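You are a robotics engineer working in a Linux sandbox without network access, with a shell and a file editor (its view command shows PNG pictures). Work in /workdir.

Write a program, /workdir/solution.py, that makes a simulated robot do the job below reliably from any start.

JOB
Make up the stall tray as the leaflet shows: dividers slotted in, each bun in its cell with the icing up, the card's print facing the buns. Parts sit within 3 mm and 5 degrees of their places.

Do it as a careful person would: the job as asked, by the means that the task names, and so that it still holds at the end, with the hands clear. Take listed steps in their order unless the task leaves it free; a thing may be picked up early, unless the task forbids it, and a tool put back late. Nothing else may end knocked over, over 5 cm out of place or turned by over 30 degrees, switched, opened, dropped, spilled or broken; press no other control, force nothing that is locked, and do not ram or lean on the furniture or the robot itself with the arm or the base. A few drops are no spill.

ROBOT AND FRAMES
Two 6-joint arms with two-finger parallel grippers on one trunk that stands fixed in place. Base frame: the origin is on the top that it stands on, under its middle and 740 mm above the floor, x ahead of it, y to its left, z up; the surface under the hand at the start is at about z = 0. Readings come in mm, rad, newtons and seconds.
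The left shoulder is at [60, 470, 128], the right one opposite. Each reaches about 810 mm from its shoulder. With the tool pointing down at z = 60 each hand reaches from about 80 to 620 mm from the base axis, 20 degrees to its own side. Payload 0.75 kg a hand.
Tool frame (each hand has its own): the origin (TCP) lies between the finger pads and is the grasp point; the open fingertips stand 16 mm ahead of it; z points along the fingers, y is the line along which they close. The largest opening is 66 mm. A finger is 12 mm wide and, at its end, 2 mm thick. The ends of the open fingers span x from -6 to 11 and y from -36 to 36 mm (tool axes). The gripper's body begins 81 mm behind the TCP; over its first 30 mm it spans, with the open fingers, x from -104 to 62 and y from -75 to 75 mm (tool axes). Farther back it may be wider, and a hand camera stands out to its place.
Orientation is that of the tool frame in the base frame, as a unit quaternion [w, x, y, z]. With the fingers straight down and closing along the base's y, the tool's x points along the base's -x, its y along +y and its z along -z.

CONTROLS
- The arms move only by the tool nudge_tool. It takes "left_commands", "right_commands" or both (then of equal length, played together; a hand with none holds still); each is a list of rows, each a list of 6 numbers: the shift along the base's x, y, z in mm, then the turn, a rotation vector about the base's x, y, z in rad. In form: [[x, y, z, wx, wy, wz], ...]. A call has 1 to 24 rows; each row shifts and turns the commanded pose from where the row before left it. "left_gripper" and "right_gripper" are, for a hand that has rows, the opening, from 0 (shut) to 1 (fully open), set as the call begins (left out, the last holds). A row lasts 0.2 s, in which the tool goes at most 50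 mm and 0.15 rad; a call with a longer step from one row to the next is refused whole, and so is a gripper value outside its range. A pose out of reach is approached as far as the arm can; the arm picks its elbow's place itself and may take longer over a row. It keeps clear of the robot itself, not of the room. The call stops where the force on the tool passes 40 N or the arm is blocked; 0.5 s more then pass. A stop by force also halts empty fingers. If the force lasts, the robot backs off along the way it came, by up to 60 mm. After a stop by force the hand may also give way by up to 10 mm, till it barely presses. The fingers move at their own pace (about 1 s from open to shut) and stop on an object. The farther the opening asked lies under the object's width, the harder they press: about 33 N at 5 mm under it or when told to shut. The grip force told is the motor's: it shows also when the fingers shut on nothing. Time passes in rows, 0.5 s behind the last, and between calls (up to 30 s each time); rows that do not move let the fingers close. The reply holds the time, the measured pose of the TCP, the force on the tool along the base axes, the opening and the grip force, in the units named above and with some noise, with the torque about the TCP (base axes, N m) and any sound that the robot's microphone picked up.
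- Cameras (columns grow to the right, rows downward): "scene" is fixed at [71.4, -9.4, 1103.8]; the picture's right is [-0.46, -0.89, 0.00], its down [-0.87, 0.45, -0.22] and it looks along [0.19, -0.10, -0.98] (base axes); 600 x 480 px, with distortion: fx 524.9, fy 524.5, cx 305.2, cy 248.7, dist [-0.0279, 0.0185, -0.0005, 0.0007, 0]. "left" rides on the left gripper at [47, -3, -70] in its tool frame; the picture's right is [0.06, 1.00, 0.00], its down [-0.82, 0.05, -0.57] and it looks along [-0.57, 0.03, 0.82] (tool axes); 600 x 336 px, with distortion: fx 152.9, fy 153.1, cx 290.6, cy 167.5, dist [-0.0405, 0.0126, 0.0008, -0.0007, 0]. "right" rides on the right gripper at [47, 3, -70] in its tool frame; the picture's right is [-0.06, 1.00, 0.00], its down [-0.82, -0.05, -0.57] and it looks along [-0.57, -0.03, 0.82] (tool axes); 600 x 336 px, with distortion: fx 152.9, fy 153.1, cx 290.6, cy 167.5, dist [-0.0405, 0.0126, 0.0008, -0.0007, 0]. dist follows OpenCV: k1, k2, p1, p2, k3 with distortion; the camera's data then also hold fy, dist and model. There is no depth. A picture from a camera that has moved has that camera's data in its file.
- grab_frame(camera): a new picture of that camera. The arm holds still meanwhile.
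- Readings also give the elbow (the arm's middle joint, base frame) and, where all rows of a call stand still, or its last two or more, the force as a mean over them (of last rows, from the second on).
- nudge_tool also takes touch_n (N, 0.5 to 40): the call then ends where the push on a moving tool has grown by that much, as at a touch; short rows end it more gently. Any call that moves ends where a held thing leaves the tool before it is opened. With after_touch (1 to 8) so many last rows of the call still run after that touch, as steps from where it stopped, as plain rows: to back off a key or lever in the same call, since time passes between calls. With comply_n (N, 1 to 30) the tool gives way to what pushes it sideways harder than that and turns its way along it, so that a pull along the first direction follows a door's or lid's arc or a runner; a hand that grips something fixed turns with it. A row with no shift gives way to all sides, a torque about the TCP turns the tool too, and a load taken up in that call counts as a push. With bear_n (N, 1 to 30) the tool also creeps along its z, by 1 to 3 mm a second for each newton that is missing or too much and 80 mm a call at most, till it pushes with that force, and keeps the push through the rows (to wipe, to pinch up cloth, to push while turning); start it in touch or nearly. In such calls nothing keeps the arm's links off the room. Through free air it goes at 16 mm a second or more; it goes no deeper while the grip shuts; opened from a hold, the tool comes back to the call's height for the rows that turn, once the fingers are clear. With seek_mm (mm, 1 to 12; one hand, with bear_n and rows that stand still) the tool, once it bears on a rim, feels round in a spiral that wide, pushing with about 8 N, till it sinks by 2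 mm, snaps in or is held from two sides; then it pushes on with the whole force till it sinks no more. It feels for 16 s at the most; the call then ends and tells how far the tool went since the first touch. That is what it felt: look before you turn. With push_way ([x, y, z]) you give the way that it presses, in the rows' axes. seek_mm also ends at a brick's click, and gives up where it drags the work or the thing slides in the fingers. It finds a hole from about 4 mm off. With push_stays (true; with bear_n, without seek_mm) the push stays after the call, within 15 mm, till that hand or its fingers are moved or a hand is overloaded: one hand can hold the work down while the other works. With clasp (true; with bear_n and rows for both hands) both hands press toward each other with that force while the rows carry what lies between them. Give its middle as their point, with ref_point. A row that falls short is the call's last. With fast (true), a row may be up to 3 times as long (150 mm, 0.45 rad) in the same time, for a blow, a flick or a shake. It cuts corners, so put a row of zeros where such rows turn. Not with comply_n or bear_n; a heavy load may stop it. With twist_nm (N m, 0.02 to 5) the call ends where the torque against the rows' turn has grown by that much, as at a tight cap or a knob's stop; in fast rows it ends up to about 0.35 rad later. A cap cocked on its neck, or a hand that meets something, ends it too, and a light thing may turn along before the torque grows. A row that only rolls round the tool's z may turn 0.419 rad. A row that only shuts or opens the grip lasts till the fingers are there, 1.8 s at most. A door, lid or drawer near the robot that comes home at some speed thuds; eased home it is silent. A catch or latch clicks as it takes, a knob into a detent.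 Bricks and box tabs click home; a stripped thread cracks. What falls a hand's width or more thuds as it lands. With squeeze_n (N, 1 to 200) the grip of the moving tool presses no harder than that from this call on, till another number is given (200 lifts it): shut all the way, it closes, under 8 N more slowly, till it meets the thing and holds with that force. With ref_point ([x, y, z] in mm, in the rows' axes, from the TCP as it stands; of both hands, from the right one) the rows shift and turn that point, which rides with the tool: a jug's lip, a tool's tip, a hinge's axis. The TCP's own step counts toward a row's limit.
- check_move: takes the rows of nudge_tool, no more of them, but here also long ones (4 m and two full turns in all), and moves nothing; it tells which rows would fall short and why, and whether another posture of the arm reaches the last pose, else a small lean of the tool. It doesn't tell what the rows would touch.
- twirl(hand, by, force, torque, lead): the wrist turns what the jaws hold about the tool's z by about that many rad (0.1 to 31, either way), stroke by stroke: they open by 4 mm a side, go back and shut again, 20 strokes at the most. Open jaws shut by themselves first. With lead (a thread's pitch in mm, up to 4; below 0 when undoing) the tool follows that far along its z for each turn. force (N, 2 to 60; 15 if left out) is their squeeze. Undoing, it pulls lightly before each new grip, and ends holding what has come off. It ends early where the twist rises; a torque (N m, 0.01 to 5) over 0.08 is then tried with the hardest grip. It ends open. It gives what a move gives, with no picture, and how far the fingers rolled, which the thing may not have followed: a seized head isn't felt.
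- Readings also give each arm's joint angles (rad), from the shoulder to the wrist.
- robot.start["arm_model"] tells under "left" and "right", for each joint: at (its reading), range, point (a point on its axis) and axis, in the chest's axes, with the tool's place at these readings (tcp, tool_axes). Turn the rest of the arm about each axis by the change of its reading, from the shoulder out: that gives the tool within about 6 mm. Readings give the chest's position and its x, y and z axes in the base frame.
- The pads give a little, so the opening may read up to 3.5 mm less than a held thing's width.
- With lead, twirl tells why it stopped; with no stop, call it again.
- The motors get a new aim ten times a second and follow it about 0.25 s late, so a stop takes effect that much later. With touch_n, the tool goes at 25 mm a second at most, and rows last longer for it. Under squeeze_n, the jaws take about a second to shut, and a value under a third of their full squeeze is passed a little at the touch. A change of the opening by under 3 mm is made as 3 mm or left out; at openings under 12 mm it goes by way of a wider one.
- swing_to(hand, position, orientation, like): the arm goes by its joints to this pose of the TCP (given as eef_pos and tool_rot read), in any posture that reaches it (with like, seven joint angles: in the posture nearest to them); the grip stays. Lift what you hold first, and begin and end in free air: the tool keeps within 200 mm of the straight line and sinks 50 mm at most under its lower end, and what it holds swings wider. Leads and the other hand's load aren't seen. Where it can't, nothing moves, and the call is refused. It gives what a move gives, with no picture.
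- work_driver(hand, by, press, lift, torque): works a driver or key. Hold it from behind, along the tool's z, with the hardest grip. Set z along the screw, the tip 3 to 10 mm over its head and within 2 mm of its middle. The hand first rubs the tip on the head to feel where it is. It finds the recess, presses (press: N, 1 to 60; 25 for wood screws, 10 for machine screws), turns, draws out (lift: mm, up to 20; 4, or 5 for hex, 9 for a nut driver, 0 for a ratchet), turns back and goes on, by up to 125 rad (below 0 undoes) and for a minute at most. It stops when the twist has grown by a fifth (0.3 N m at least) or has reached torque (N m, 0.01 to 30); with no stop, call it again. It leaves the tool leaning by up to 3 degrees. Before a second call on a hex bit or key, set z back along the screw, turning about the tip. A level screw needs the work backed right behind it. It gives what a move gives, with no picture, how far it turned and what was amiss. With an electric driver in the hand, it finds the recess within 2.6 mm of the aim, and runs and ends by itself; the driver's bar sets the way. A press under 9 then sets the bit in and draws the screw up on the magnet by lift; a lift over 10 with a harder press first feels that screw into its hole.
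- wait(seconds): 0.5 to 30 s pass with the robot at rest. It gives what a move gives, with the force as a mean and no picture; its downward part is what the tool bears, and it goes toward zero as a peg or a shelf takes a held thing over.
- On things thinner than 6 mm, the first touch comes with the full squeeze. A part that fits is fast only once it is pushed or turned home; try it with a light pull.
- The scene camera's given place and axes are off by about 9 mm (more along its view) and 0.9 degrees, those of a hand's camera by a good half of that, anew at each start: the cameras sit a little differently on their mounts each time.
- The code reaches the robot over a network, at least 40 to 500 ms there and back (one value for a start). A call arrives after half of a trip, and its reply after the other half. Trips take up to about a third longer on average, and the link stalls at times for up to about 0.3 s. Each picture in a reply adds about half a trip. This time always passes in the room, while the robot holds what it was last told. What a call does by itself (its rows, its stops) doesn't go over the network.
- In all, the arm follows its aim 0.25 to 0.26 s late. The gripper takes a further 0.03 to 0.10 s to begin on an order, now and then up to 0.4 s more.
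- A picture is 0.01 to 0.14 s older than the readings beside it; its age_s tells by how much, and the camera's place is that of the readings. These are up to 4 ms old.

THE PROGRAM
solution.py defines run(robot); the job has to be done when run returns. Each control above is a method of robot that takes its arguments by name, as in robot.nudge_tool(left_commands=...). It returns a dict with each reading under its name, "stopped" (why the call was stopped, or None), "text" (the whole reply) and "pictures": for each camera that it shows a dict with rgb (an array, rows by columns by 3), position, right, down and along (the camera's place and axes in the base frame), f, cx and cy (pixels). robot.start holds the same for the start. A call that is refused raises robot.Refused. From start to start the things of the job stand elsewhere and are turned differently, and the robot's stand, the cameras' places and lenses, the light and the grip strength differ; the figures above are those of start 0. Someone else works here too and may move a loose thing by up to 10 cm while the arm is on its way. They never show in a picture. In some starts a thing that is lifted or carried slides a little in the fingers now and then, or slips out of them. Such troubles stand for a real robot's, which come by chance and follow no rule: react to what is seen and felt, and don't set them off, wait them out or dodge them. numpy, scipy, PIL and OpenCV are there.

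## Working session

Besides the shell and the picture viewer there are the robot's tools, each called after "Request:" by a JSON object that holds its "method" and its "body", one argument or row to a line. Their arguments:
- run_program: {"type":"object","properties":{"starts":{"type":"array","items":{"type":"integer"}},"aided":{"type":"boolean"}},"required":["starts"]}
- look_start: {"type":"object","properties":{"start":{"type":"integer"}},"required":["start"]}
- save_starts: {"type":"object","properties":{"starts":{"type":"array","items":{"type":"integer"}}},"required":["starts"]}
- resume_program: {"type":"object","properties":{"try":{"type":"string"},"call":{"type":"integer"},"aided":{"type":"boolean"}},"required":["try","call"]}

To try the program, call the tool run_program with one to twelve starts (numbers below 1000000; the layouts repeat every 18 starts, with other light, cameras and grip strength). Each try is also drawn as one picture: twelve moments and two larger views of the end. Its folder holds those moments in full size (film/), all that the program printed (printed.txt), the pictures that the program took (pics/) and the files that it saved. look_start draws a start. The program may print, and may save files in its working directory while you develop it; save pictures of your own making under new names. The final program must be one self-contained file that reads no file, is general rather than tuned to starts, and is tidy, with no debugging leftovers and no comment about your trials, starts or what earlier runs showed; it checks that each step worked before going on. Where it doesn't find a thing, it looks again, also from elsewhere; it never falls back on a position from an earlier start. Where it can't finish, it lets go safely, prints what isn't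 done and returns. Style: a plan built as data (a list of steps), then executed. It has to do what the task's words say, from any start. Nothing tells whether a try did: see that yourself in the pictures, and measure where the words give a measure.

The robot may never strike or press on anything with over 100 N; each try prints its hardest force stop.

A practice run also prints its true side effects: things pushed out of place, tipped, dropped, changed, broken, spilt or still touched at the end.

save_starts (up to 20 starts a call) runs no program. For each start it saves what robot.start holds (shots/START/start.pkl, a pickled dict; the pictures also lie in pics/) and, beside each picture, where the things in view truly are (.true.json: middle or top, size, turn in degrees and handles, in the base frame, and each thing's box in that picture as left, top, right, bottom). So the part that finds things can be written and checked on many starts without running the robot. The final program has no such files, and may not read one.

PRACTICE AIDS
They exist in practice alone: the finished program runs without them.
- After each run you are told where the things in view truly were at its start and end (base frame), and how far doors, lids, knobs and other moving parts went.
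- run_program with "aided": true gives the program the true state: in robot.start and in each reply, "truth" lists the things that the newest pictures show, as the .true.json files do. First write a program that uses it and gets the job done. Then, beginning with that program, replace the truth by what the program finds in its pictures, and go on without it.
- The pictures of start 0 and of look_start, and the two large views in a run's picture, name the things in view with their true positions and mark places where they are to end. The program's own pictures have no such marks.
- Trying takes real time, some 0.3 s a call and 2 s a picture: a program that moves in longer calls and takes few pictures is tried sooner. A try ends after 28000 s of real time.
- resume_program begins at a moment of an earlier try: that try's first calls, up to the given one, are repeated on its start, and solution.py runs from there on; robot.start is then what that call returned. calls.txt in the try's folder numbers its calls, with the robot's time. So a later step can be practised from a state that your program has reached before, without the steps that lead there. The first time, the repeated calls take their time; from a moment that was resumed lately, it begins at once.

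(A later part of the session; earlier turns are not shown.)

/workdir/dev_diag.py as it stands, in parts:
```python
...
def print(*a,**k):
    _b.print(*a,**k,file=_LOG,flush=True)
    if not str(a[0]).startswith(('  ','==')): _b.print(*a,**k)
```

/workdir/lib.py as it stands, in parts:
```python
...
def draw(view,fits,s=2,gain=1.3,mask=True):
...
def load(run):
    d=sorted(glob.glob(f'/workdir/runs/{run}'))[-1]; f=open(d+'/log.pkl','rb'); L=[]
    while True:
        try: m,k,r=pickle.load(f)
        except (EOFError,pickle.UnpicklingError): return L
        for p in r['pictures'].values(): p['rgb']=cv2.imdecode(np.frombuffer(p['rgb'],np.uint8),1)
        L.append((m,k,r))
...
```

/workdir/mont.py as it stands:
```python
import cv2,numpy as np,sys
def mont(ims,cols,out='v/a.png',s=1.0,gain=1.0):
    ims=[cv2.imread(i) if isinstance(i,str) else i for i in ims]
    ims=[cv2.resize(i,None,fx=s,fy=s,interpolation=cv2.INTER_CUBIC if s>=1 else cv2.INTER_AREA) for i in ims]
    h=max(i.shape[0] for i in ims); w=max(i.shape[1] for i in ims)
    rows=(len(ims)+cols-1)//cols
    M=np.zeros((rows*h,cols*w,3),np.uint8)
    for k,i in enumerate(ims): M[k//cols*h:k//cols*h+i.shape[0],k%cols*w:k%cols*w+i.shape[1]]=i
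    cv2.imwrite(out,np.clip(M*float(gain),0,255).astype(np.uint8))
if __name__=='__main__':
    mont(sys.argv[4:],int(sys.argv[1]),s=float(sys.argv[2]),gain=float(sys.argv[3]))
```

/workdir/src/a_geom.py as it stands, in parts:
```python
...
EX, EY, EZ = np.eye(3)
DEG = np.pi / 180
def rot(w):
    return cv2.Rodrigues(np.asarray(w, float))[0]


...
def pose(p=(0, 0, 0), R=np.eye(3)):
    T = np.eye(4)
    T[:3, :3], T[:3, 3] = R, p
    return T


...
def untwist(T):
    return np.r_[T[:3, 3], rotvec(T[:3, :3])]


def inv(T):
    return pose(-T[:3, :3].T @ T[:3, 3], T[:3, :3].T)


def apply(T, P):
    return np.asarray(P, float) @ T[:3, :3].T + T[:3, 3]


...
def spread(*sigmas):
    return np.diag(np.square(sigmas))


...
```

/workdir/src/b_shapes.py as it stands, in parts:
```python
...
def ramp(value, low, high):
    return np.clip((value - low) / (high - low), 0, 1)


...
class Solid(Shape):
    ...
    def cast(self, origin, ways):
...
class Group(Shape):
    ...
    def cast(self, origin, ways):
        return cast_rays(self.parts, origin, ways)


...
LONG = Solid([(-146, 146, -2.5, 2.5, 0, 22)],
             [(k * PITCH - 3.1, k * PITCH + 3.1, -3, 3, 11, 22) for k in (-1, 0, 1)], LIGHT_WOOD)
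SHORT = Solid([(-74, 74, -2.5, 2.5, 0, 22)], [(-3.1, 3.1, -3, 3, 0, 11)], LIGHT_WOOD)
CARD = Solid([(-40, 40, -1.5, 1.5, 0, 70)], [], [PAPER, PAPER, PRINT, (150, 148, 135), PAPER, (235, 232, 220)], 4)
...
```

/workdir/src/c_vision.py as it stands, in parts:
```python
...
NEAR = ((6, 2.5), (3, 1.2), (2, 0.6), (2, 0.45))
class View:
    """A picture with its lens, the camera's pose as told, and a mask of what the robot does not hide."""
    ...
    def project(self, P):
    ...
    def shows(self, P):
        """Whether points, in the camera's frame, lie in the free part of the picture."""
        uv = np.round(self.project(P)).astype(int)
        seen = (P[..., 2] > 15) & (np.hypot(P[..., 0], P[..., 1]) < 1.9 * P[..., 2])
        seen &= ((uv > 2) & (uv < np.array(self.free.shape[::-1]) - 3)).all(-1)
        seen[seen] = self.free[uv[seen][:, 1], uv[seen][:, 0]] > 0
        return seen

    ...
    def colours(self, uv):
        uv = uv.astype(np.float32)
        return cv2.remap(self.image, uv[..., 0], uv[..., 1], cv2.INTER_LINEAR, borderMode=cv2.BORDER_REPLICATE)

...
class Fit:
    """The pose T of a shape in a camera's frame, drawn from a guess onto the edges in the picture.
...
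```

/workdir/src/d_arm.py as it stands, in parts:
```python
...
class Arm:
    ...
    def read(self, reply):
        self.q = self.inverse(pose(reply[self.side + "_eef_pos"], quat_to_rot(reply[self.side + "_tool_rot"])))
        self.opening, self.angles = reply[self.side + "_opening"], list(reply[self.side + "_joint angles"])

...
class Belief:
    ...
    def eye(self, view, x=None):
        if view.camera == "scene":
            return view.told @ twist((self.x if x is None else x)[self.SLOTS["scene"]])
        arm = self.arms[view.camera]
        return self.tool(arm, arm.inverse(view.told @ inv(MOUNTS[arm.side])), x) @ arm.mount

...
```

View /workdir/v/a.png

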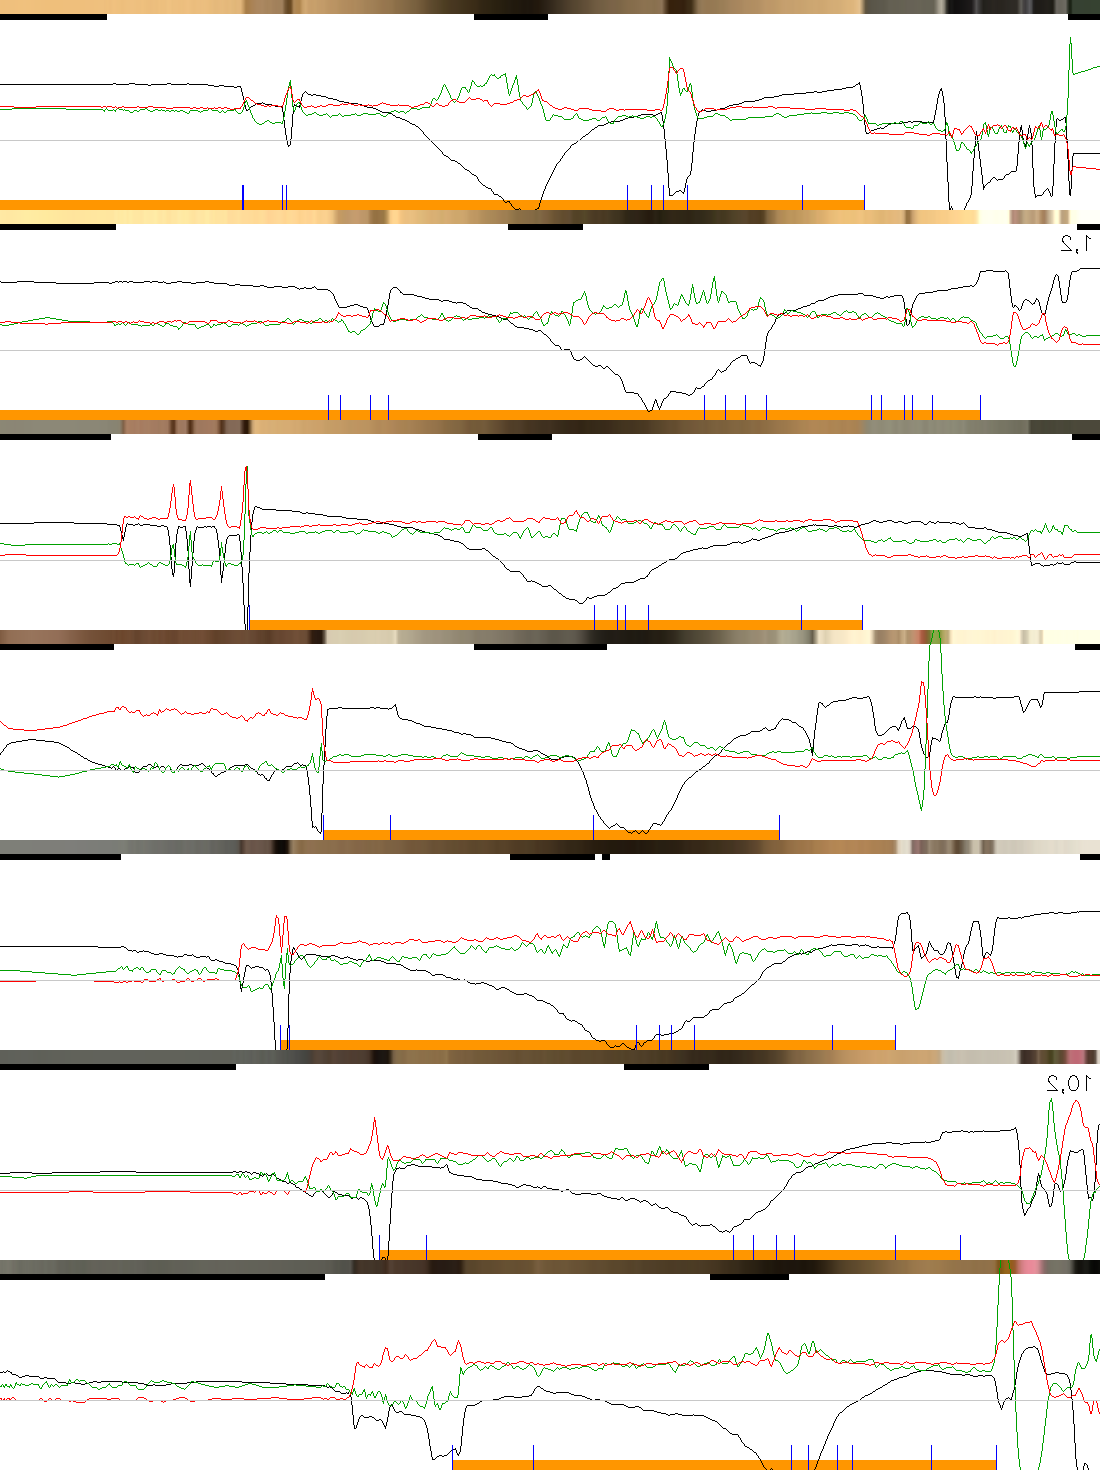

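```bash
cd /workdir && cat > strip.py <<'E'


class Strip:
    """A plate between the fingers, which their camera sees edge on: its corners show as steps along a thin strip."""

    RAYS = np.arange(-85, 85, 0.1) * DEG

    def __init__(self, view, shape, T):
        self.eye = inv(T)[:3, 3] * [1, 0, 1]
        corners = np.array([a for a, b in shape.edges if abs(a[1] - b[1]) > 1]) * [1, 0, 1]
        hidden = shape.cast(self.eye, corners - self.eye)[0] < 0.995
        self.corners, self.open = corners, ~hidden | (corners[:, 2] == shape.bounds[1, 2])
        ways = np.c_[np.sin(self.RAYS), 0 * self.RAYS, -np.cos(self.RAYS)]
        depth = shape.cast(self.eye, ways)[0]
        hit = np.isfinite(depth)
        P = self.eye + ways * np.interp(self.RAYS, self.RAYS[hit], depth[hit])[:, None]
        P = apply(T, P + np.array([-0.4, 0, 0.4])[:, None, None] * shape.bounds[1, 1] * EY)
        shown, colour = view.shows(P[1]), np.log(view.colours(view.project(P)).mean(0) + 12)
        tint = colour @ [[-1, 1], [2, -1], [-1, 0]]
        own = np.median(tint[hit & shown], axis=0)
        like = ramp(np.linalg.norm(tint - own, axis=1), 0.2, 0.1)
        before, after = (np.roll(ndimage.uniform_filter1d(like, 11), shift) for shift in (11, -11))
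        slope = [ndimage.gaussian_filter1d(colour, sigma, axis=0, order=1) for sigma in (2, 10)]
        size = np.linalg.norm(slope[0] - slope[1], axis=1)
        steps = ramp(size, 0.008, 0.05) * (size == ndimage.maximum_filter1d(size, 7)) * shown
        self.marks = steps * [after * (1.3 - before), before * (1.3 - after), 0.3 + 0.7 * np.minimum(before, after)]

    def merit(self, moves, pad, blur):
        """The log odds of moves (x, z and a turn about the pad) of the plate in its own plane."""
        first, last, inner = np.log1p(blur * ndimage.gaussian_filter1d(self.marks, blur) * [[[150], [150], [60]]][0])
        x, _, z = (self.corners - pad).T[:, :, None]
        cos, sin = np.cos(moves[:, 2]), np.sin(moves[:, 2])
        angle = np.arctan2(cos * x + sin * z + moves[:, 0] + pad[0] - self.eye[0],
                           sin * x - cos * z - moves[:, 1] - pad[2] + self.eye[2])
        ray = np.clip(np.round((angle - self.RAYS[0]) / (0.1 * DEG)).astype(int), 0, len(self.RAYS) - 1)
        low, high, ray = ray.min(0), ray.max(0), ray[self.open]
        return first[low] + last[high] + (inner[ray] * (ray > low + 8) * (ray < high - 8)).sum(0)

    def slide(self, pad, doubt):
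        """How the plate has most likely slid and turned in its plane, and the log odds of that."""
        best = np.zeros(3)
        for reach, counts, blur in (((12, 8, 14 * DEG), (49, 17, 57), 4.0), ((1.5, 2, 1.2 * DEG), (31, 21, 25), 1.7)):
            moves = best + np.stack(np.meshgrid(*map(np.linspace, np.negative(reach), reach, counts)), -1).reshape(-1, 3)
            merit = self.merit(moves, pad, blur)
            odds = merit - 2 * np.log1p(((moves / doubt) ** 2).sum(1) / 2)
            best = moves[odds.argmax()]
        return pose(pad + (best[0], 0, best[1]), rot(EY * best[2])) @ pose(-pad), merit[odds.argmax()]
E
cat > t26.py <<'E'
from lib import *
exec(open('strip.py').read())
C=pickle.load(open('inhand2.pkl','rb'))
SH=[LONG,CARD,SHORT,SHORT,SHORT]; ims=[]; show=sys.argv[1:]; E=[]
for i,q in enumerate(C):
    sh=SH[q['k']]; at=q['at0'].copy(); print('seq',i,q['run'],q['k'])
    for j,p in enumerate(q['pics']):
        v=View(p['cam'],p['pic']); v.free=p['free']; t0=time.time()
        others=[(globals()[s],T) for s,T in p['others']]
        f=Fit(v,sh,inv(q['mount'])@at,spread(.01,.4,.01,.4*DEG,1e-4,.4*DEG),others,NEAR)
        at=q['mount']@f.T
        M,m=Strip(v,sh,inv(q['mount'])@at).slide(apply(inv(at),[2,0,8])*[1,0,1],np.array([1,1.2,.7*DEG])); at=at@M
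        d=untwist(inv(q['at0'])@at); s=''
        if p['true']:
            e=apply(inv(at),p['true'][0])-sh.bounds.mean(0); tilt=np.degrees(np.arcsin(at[:3,0]@p['true'][2])); E.append(e)
            s='err %s pitch %.1f true tilt %s'%(e,tilt,p['true'][1])
        print('   ',j,p['n'],p['caller'][:7],'merit %.1f lat %.2f'%(m,f.score),'moved',d[[0,2]],'%.1f'%(d[4]/DEG),s)
        if f'{i},{j}' in show:
            im=draw(v,[],4,1.6,False); T=inv(q['mount'])@at
            for e in sh.edges:
                if abs(e[0,1]-e[1,1])>1:
                    for pt in e:
                        uv=(v.project(apply(T,pt*[1,1.6,1]))+.5)*4-.5; cv2.circle(im,(int(uv[0]),int(uv[1])),2,(0,0,255),-1)
            ims.append(im[:,4*255:4*325])
if ims: mont(ims,7)
E
python3 t26.py | cut -c1-130 | head -130
```

```text
seq 0 010_start0 0
    0 19 take_pl merit 17.5 lat 0.54 moved [ 1.09 -1.42] -0.3 
    1 22 line_up merit 15.9 lat 0.70 moved [ 0.08 -0.03] -0.3 err [-5.12 -0.2   0.35] pitch -1.1 true tilt 2
    2 24 line_up merit 15.9 lat 0.75 moved [-0.32  0.57] -0.3 err [ 0.85 -0.52  0.2 ] pitch -0.2 true tilt 1
    3 26 line_up merit 16.5 lat 0.74 moved [-0.48  1.12] -0.1 err [ 1.28 -1.27 -1.22] pitch -0.3 true tilt 1
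    4 28 line_up merit 17.6 lat 0.72 moved [-0.37  1.42] -0.5 err [ 1.48 -1.47 -1.55] pitch -0.3 true tilt 1
seq 1 010_start0 0
    0 82 take_pl merit 22.2 lat 0.71 moved [1.25 0.26] -0.2 
    1 84 line_up merit 22.9 lat 0.74 moved [1.65 0.66] -0.2 err [0.35 0.6  0.63] pitch 0.1 true tilt 1
    2 86 line_up merit 23.8 lat 0.74 moved [1.68 0.6 ] -0.3 err [ 0.02 -0.3   0.99] pitch 0.5 true tilt 1
    3 88 line_up merit 22.9 lat 0.73 moved [1.68 0.6 ] -0.3 err [0.66 0.16 0.71] pitch 0.4 true tilt 1
    4 90 line_up merit 22.8 lat 0.76 moved [1.68 0.6 ] -0.3 err [ 0.4  -0.06  0.46] pitch 0.4 true tilt 1
    5 92 line_up merit 22.7 lat 0.75 moved [1.68 0.6 ] -0.3 err [ 0.18 -0.44  0.47] pitch 0.1 true tilt 1
seq 2 010_start0 4
    0 107 take_pl merit 8.5 lat 0.71 moved [-0.57  0.05] -0.1 
    1 109 line_up merit 7.3 lat 0.73 moved [-0.8 -0.2] -0.0 err [-0.8  -0.92  0.21] pitch -0.6 true tilt 1
    2 111 line_up merit 7.1 lat 0.82 moved [-0.57  0.25] -0.1 err [-0.23 -0.12 -0.63] pitch -0.7 true tilt 1
seq 3 010_start0 3
    0 124 take_pl merit 7.8 lat 0.61 moved [-0.64  0.5 ] -0.2 
    1 126 line_up merit 8.2 lat 0.60 moved [-0.54  0.3 ] -0.2 err [-0.94  0.1  -0.17] pitch -0.7 true tilt 1
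    2 128 line_up merit 7.8 lat 0.74 moved [-0.27 -0.15] -0.1 err [-1.52  0.14  0.58] pitch -0.8 true tilt 1
seq 4 010_start0 2
    0 141 take_pl merit 8.5 lat 0.62 moved [-0.27  0.05] -0.1 
    1 143 line_up merit 7.5 lat 0.75 moved [-0.04 -0.1 ] -0.2 err [-0.63  0.22  0.8 ] pitch -0.5 true tilt 1
    2 145 line_up merit 8.6 lat 0.83 moved [-0.04 -0.1 ] -0.2 err [-0.69  0.09  0.29] pitch -0.5 true tilt 1
seq 5 010_start0 1
    0 159 take_pl merit 10.4 lat 0.49 moved [-0.42 -0.69] 0.4 
    1 161 line_up merit 9.7 lat 0.61 moved [-0.52 -0.72] 0.5 err [1.84 0.45 0.22] pitch -0.8 true tilt 0
    2 163 line_up merit 11.0 lat 0.67 moved [-0.53 -1.14] 0.6 err [1.51 0.53 1.33] pitch -0.9 true tilt 0
    3 165 line_up merit 10.5 lat 0.67 moved [-0.75 -1.39] 0.8 err [0.96 0.44 1.09] pitch -0.8 true tilt 0
    4 167 line_up merit 11.0 lat 0.64 moved [-0.64 -1.36] 0.7 err [ 1.56 -0.46  1.95] pitch -1.0 true tilt 0
seq 6 010_start4 0
    0 19 take_pl merit 17.3 lat 0.55 moved [0.2 0.8] -0.0 
    1 21 line_up merit 17.8 lat 0.74 moved [0.02 2.21] 0.3 err [ 1.46 -0.28 -2.13] pitch -3.2 true tilt 3
    2 23 line_up merit 16.4 lat 0.79 moved [-0.16  2.83] 0.6 err [ 0.65 -0.38 -1.99] pitch -0.7 true tilt 1
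    3 25 line_up merit 12.7 lat 0.79 moved [-0.36  3.03] 0.6 err [ 1.33  0.52 -2.82] pitch -0.1 true tilt 1
seq 7 010_start4 4
    0 38 take_pl merit 9.9 lat 0.71 moved [0.51 0.25] 0.3 
    1 40 line_up merit 9.2 lat 0.73 moved [0.51 0.45] 0.3 err [-1.23  0.36 -0.54] pitch 0.0 true tilt 1
    2 42 line_up merit 10.8 lat 0.76 moved [0.38 0.41] 0.4 err [-0.33  0.48 -0.33] pitch 0.2 true tilt 1
seq 8 010_start4 3
    0 55 take_pl merit 11.5 lat 0.55 moved [0.73 0.45] -0.1 
    1 57 line_up merit 11.4 lat 0.73 moved [0.59 0.16] -0.3 err [ 0.   -0.02  0.51] pitch -0.2 true tilt 1
    2 59 line_up merit 11.4 lat 0.74 moved [0.59 0.16] -0.3 err [0.19 0.65 0.32] pitch 0.3 true tilt 1
    3 61 line_up merit 11.1 lat 0.73 moved [0.58 0.12] -0.6 err [0.29 0.43 0.3 ] pitch 0.2 true tilt 1
    4 63 line_up merit 11.3 lat 0.71 moved [0.58 0.12] -0.6 err [-0.13  0.59  0.43] pitch -0.2 true tilt 1
    5 65 line_up merit 11.3 lat 0.72 moved [ 0.45 -0.13] -0.5 err [0.31 0.2  0.92] pitch 0.3 true tilt 1
    6 71 line_up merit 6.1 lat 0.57 moved [ 0.79 -0.28] -0.6 err [-0.96 -0.25  6.14] pitch 0.4 true tilt 8
    7 73 line_up merit 7.1 lat 0.59 moved [ 0.69 -0.28] -0.6 err [-0.62  0.19  6.1 ] pitch -0.5 true tilt 7
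    8 75 line_up merit 7.1 lat 0.61 moved [ 0.62 -0.23] -0.7 err [0.13 0.33 5.61] pitch -1.0 true tilt 7
    9 77 line_up merit 6.9 lat 0.61 moved [ 0.62 -0.22] -0.7 err [-0.21  0.21  6.  ] pitch 0.2 true tilt 8
    10 83 line_up merit 6.4 lat 0.57 moved [ 0.62 -0.22] -0.7 err [-0.27 -0.71  6.01] pitch 0.4 true tilt 8
    11 85 line_up merit 7.0 lat 0.60 moved [ 0.62 -0.22] -0.7 err [-0.52 -0.07  6.26] pitch -0.2 true tilt 8
    12 87 line_up merit 7.1 lat 0.58 moved [ 0.62 -0.22] -0.7 err [-0.41 -0.68  6.31] pitch -0.1 true tilt 8
    13 89 line_up merit 7.1 lat 0.60 moved [ 0.62 -0.22] -0.7 err [-0.24 -0.61  6.44] pitch -0.1 true tilt 8
    14 91 line_up merit 7.2 lat 0.60 moved [ 0.62 -0.22] -0.7 err [-0.29 -0.67  6.63] pitch 0.5 true tilt 8
seq 9 010_start4 3
    0 109 take_pl merit 6.0 lat 0.58 moved [0.33 0.05] -0.1 
    1 111 line_up merit 7.3 lat 0.63 moved [1.33 0.41] -0.4 err [-0.66 -0.19  5.25] pitch 0.7 true tilt 4
    2 113 line_up merit 7.2 lat 0.61 moved [1.49 0.92] -0.6 err [-1.27 -0.56  4.78] pitch 0.3 true tilt 4
seq 10 010_start4 2
    0 127 take_pl merit 10.9 lat 0.31 moved [0.23 0.55] -0.1 
    1 133 line_up merit 11.3 lat 0.47 moved [ 1.51 -2.09] -4.7 err [ 0.32  0.79 -0.24] pitch 4.9 true tilt 5
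    2 135 line_up merit 10.5 lat 0.56 moved [ 1.39 -1.2 ] -3.8 err [ 0.26  0.64 -0.95] pitch 2.6 true tilt 2
    3 137 line_up merit 10.3 lat 0.58 moved [ 1.44 -0.58] -3.4 err [-0.08  0.18 -1.34] pitch 0.6 true tilt 1
    4 139 line_up merit 9.8 lat 0.59 moved [ 1.35 -0.42] -3.1 err [ 0.2   0.48 -1.15] pitch 0.7 true tilt 1
    5 141 line_up merit 10.5 lat 0.57 moved [ 1.36 -0.62] -3.1 err [ 0.66  0.63 -1.2 ] pitch 0.3 true tilt 2
    6 147 line_up merit 4.3 lat 0.49 moved [ 1.06 -0.64] -3.1 err [-0.21 -0.33  3.93] pitch 0.3 true tilt 8
    7 149 line_up merit 4.3 lat 0.54 moved [ 0.95 -0.44] -3.1 err [ 0.13 -0.21  4.11] pitch 1.0 true tilt 7
    8 155 line_up merit 4.4 lat 0.48 moved [ 0.84 -0.25] -3.1 err [-0.19  0.79  4.74] pitch 1.3 true tilt 9
    9 157 line_up merit 4.3 lat 0.53 moved [ 0.84 -0.25] -3.1 err [ 0.34 -0.24  4.65] pitch 0.6 true tilt 9
seq 11 010_start6 0
    0 20 take_pl merit 12.1 lat 0.67 moved [-0.03  0.03] 0.1 
    1 23 hand_ov merit 8.9 lat 0.50 moved [0.11 0.7 ] 0.3 
seq 12 010_start6 0
    0 33 hand_ov merit 15.2 lat 0.59 moved [0.09 2.61] 1.1 
    1 35 line_up merit 14.3 lat 0.48 moved [-0.67  1.3 ] 1.2 err [0.14 0.27 1.88] pitch -0.5 true tilt 2
    2 37 line_up merit 13.0 lat 0.54 moved [-0.49  1.57] 1.3 err [-0.21  0.    1.7 ] pitch 0.4 true tilt 0
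    3 39 line_up merit 14.8 lat 0.56 moved [-0.83  0.36] 1.0 err [ 0.56 -0.37  3.19] pitch 0.7 true tilt 0
    4 41 line_up merit 13.4 lat 0.61 moved [-0.75 -0.26] 0.7 err [0.35 0.73 3.14] pitch 0.9 true tilt 1
seq 13 010_start6 0
    0 95 take_pl merit 20.4 lat 0.52 moved [-0.43 -3.13] 0.1 
    1 97 line_up merit 19.4 lat 0.55 moved [ 0.04 -3.69] -0.4 err [0.   0.46 1.27] pitch 1.5 true tilt 1
    2 99 line_up merit 18.9 lat 0.58 moved [ 0.01 -3.82] -0.3 err [-0.41  0.32  1.58] pitch 1.4 true tilt 1
seq 14 010_start6 4
    0 113 take_pl merit 11.3 lat 0.44 moved [-0.03  0.15] 0.1 
    1 115 line_up merit 10.9 lat 0.40 moved [-0.19  0.44] 0.3 err [-0.18 -0.1  -0.76] pitch 0.0 true tilt 1
    2 117 line_up merit 10.5 lat 0.42 moved [-0.12  0.38] 0.4 err [-0.4   0.32 -0.41] pitch 0.6 true tilt 1
    3 123 line_up merit 4.4 lat 0.47 moved [-0.25  0.33] 0.5 err [-0.8  -0.18  3.62] pitch 0.5 true tilt 7
    4 125 line_up merit 4.3 lat 0.47 moved [-0.25  0.33] 0.5 err [-0.71  0.41  3.68] pitch 0.7 true tilt 7
    5 127 line_up merit 10.9 lat 0.49 moved [1.31 3.28] -5.9 err [-0.58  0.15  0.93] pitch 6.1 true tilt 6
    6 129 line_up merit 11.4 lat 0.50 moved [1.34 3.34] -6.0 err [-0.84  0.06  0.36] pitch 5.9 true tilt 5
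    7 131 line_up merit 11.8 lat 0.50 moved [1.2  3.47] -5.9 err [-0.9  -0.09  0.19] pitch 5.5 true tilt 5
    8 137 line_up merit 8.8 lat 0.51 moved [0.3  4.56] -6.6 err [1.2  0.68 1.31] pitch 5.7 true tilt 8
    9 139 line_up merit 11.1 lat 0.57 moved [1.09 5.84] -8.1 err [0.46 0.53 0.04] pitch 7.0 true tilt 8
    10 141 line_up merit 11.2 lat 0.56 moved [1.02 6.19] -8.4 err [-0.06 -0.13  0.1 ] pitch 6.9 true tilt 7
    11 143 line_up merit 11.0 lat 0.57 moved [1.02 6.19] -8.4 err [-0.2   0.59 -0.18] pitch 6.4 true tilt 7
    12 153 line_up merit 11.1 lat 0.48 moved [0.89 8.29] -10.1 err [-0.32  0.02 -1.36] pitch 8.3 true tilt 8
    13 155 line_up merit 11.1 lat 0.55 moved [1.02 7.8 ] -9.9 err [-0.03  0.68 -0.17] pitch 7.5 true tilt 8
    14 157 line_up merit 10.7 lat 0.60 moved [1.17 7.99] -10.2 err [ 0.04  0.19 -0.54] pitch 6.5 true tilt 7
    15 163 line_up merit 10.1 lat 0.50 moved [1.17 8.3 ] -10.4 err [ 0.11  0.2  -0.42] pitch 7.3 true tilt 8
seq 15 010_start10 0
    0 19 take_pl merit 17.6 lat 0.38 moved [-0.19  0.3 ] -0.4 
    1 21 line_up merit 18.2 lat 0.35 moved [-0.2   0.72] -0.7 err [ 1.05  0.74 -0.09] pitch 2.7 true tilt 2
    2 23 line_up merit 15.7 lat 0.41 moved [0.1  0.73] -0.7 err [ 0.62  0.35 -0.  ] pitch 3.6 true tilt 3
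    3 25 line_up merit 16.9 lat 0.60 moved [0.57 0.46] -0.6 err [-0.07  0.04  0.17] pitch 3.3 true tilt 3
seq 16 010_start10 4
    0 40 take_pl merit 3.4 lat 0.85 moved [-0.3  0.2] -0.0 
    1 43 hand_ov merit 4.0 lat 0.80 moved [-0.3  0.2] 0.0 
seq 17 010_start10 4
    0 53 hand_ov merit 10.6 lat 0.44 moved [-0.72  1.03] 0.4 
    1 55 line_up merit 10.1 lat 0.16 moved [-0.42  1.23] 0.4 err [ 1.37 -0.44  0.65] pitch 0.9 true tilt 2
    2 59 line_up merit 11.1 lat 0.14 moved [ 0.31 -0.93] -3.3 err [ 1.58 -0.39  0.24] pitch 4.5 true tilt 5
    3 63 line_up merit 11.0 lat 0.09 moved [ 0.25 -1.19] -3.4 err [ 1.6  -0.16  0.59] pitch 4.4 true tilt 5
    4 67 line_up merit 10.4 lat 0.11 moved [ 0.25 -1.19] -3.4 err [ 1.83 -0.2  -0.31] pitch 4.4 true tilt 5
    5 71 line_up merit 11.0 lat 0.09 moved [ 0.03 -1.34] -3.3 err [ 1.69 -0.11 -0.1 ] pitch 4.5 true tilt 5
    6 75 line_up merit 10.8 lat 0.10 moved [ 0.28 -1.25] -3.5 err [1.4  0.22 0.42] pitch 4.3 true tilt 5
```

```bash
cd /workdir && cat > t26.py <<'E'
from lib import *
import copy
exec(open('strip.py').read())
C=pickle.load(open('inhand2.pkl','rb'))
SH=[LONG,CARD,SHORT,SHORT,SHORT]; ims=[]; show=sys.argv[1:]; E=[]
class Plain(Solid):
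    def judge(s,p,w): return super().judge(p,0*w)
for i,q in enumerate(C):
    sh=SH[q['k']]; anchor=q['at0'].copy(); o=[]; pl=copy.copy(sh); pl.__class__=Plain; last=None
    for j,p in enumerate(q['pics']):
        v=View(p['cam'],p['pic']); v.free=p['free']; t0=time.time()
        others=[(globals()[s],T) for s,T in p['others']]
        jolt=j>1 and p['n']-last>2; last=p['n']
        doubt=np.array([1.5,1.5,4*DEG] if jolt else [1,1,.5*DEG])
        at=anchor
        f=Fit(v,pl,inv(q['mount'])@at,spread(.01,.5,.01,.5*DEG,1e-4,.6*DEG),[],NEAR[1:])
        at=q['mount']@f.T
        M,m=Strip(v,sh,inv(q['mount'])@at).slide(apply(inv(at),[2,0,8])*[1,0,1],doubt)
        f=Fit(v,pl,inv(q['mount'])@anchor@M,spread(.01,.5,.01,.5*DEG,1e-4,.6*DEG),[],NEAR[1:])
        at=q['mount']@f.T
        if np.linalg.norm(untwist(M)/[2.5,1,3,1,1.5*DEG,1])>1: anchor=anchor@M
        d=untwist(inv(q['at0'])@at); s=''
        if p['true']:
            e=apply(inv(at),p['true'][0])-sh.bounds.mean(0); tilt=np.degrees(np.arcsin(at[:3,0]@p['true'][2])); E.append(e)
            s='e%s p%.0f/%s'%(e.round(1),tilt,p['true'][1])
        if j<3 or jolt or j==len(q['pics'])-1: o.append('%d%s m%.0f l%.1f yaw%.2f %s'%(j,'J' if jolt else '',m,f.score,d[5]/DEG,s))
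        if f'{i},{j}' in show:
            im=draw(v,[f],4,1.6,False); T=inv(q['mount'])@at
            for e in sh.edges:
                if abs(e[0,1]-e[1,1])>1:
                    for pt in e:
                        uv=(v.project(apply(T,pt*[1,1.6,1]))+.5)*4-.5; cv2.circle(im,(int(uv[0]),int(uv[1])),2,(255,0,0),-1)
            ims.append(im[:,4*255:4*325])
    print(i,'LCSSS'[q['k']],' | '.join(o).replace('  ',' '))
if ims: mont(ims,7)
print(np.median(np.abs(E),0),np.percentile(np.abs(E),90,0))
E
python3 t26.py 0,1 0,3 6,3 8,6 10,6 17,2 5,2
```

```text
0 L 0 m16 l0.6 yaw-0.00 | 1 m16 l0.7 yaw-0.00 e[-4.7 -0.1 -0.2] p-1/2 | 2 m16 l0.7 yaw-0.01 e[ 0.9 -0.5 -0.3] p-1/1 | 4 m16 l0.7 yaw-0.00 e[ 1.4 -1.5 -1.2] p-1/1
1 L 0 m22 l0.8 yaw0.06 | 1 m22 l0.8 yaw0.01 e[0.9 0.6 1.3] p-0/1 | 2 m25 l0.8 yaw0.02 e[ 0. -0.3 1. ] p1/1 | 5 m22 l0.8 yaw-0.02 e[ 0.7 -0.4 0.9] p0/1
2 S 0 m9 l0.8 yaw-0.08 | 1 m7 l0.6 yaw-0.10 e[-0.9 -0.9 0.3] p-1/1 | 2 m7 l0.8 yaw-0.02 e[-0.2 -0.1 -0.6] p-1/1
3 S 0 m8 l0.7 yaw0.04 | 1 m8 l0.7 yaw0.08 e[-1.2 -0.1 -0.1] p-1/1 | 2 m8 l0.7 yaw-0.01 e[-1.6 0.1 0.4] p-1/1
4 S 0 m8 l0.7 yaw-0.07 | 1 m7 l0.7 yaw-0.04 e[-0.7 0.2 0.7] p-1/1 | 2 m9 l0.8 yaw-0.06 e[-0.8 0.1 0.2] p-1/1
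5 C 0 m10 l0.8 yaw-0.03 | 1 m9 l0.7 yaw-0.04 e[ 1.9 0.5 -0.2] p-1/0 | 2 m11 l0.8 yaw0.01 e[1.5 0.5 0. ] p-1/0 | 4 m11 l0.8 yaw-0.03 e[ 1.6 -0.5 0.4] p-1/0
6 L 0 m17 l0.7 yaw-0.09 | 1 m16 l0.7 yaw-0.13 e[ 1.1 -0.3 -0.1] p-3/3 | 2 m15 l0.8 yaw-0.13 e[ 0.4 -0.4 -0.2] p-0/1 | 3 m14 l0.8 yaw-0.11 e[0. 0.6 0.3] p1/1
7 S 0 m10 l0.7 yaw-0.23 | 1 m9 l0.7 yaw-0.06 e[-1.1 0.3 -0.3] p0/1 | 2 m11 l0.8 yaw-0.13 e[-0.3 0.5 -0.2] p0/1
8 S 0 m11 l0.6 yaw0.56 | 1 m11 l0.8 yaw-0.10 e[ 0.2 -0.  0.5] p-0/1 | 2 m11 l0.8 yaw-0.13 e[0.3 0.6 0.2] p0/1 | 6J m9 l0.7 yaw0.10 e[-0.8 -0.2 1. ] p8/8 | 10J m9 l0.7 yaw-0.02 e[-0.3 -0.5 0.3] p9/8 | 14 m7 l0.7 yaw-0.10 e[-0.2 -0.5 1. ] p8/8
9 S 0 m6 l0.7 yaw-0.26 | 1 m7 l0.6 yaw-0.24 e[-0.7 -0.1 5.7] p0/4 | 2 m6 l0.7 yaw-0.21 e[-0.1 -0.5 5.7] p-0/4
10 S 0 m10 l0.6 yaw0.10 | 1 m5 l0.6 yaw0.17 e[ 1.8 0.9 -2.8] p0/5 | 2 m6 l0.6 yaw0.07 e[ 1.7 0.8 -2.4] p-1/2 | 6J m11 l0.6 yaw-0.02 e[-0.3 -0.7 2.4] p-8/8 | 8J m11 l0.6 yaw0.22 e[-1.2 0.4 0.7] p-11/9 | 9 m11 l0.6 yaw0.05 e[-0.4 -0.4 1.4] p-12/9
11 L 0 m12 l0.8 yaw-0.01 | 1 m9 l0.6 yaw-0.19 
12 L 0 m13 l0.6 yaw-0.06 | 1 m15 l0.6 yaw0.07 e[0.4 0.7 3.9] p1/2 | 2 m14 l0.7 yaw0.08 e[-0.1 0.1 2.1] p1/0 | 4 m14 l0.7 yaw0.07 e[0.5 0.8 3.7] p1/1
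13 L 0 m20 l0.7 yaw-0.25 | 1 m19 l0.6 yaw-0.14 e[ 1.1 0.7 -0.5] p1/1 | 2 m16 l0.7 yaw-0.07 e[-0.5 0.4 -1.6] p1/1
14 S 0 m11 l0.6 yaw-0.18 | 1 m11 l0.7 yaw-0.09 e[-0.3 -0.1 -0. ] p1/1 | 2 m11 l0.7 yaw-0.12 e[-0.5 0.4 0.3] p1/1 | 3J m10 l0.6 yaw0.03 e[-1. -0.1 1.2] p7/7 | 8J m12 l0.7 yaw0.02 e[0.1 0.7 0.7] p8/8 | 12J m11 l0.7 yaw-0.07 e[-1. -0.1 -0. ] p9/8 | 15J m10 l0.7 yaw-0.04 e[-0.2 0.1 0.4] p8/8
15 L 0 m16 l0.6 yaw-0.44 | 1 m17 l0.7 yaw-0.55 e[0.6 0.5 0. ] p3/2 | 2 m15 l0.7 yaw-0.38 e[0.5 0.3 0. ] p3/3 | 3 m15 l0.7 yaw-0.40 e[ 0.3 -0. -0.1] p3/3
16 S 0 m3 l0.8 yaw-0.10 | 1 m4 l0.7 yaw-0.02 
17 S 0 m11 l0.7 yaw0.05 | 1 m10 l0.6 yaw-0.19 e[ 1.5 -0.5 0.9] p1/2 | 2J m11 l0.6 yaw-0.44 e[ 1.4 -0.3 0.3] p5/5 | 3J m11 l0.6 yaw-0.51 e[ 1.5 -0.1 0.6] p4/5 | 4J m10 l0.6 yaw-0.52 e[ 1.8 -0.3 -0.3] p4/5 | 5J m11 l0.6 yaw-0.56 e[ 1.4 -0.2 -0.3] p5/5 | 6J m11 l0.6 yaw-0.51 e[1.2 0.1 0.5] p4/5
[0.68 0.37 0.58] [1.56 0.68 2.35]
```

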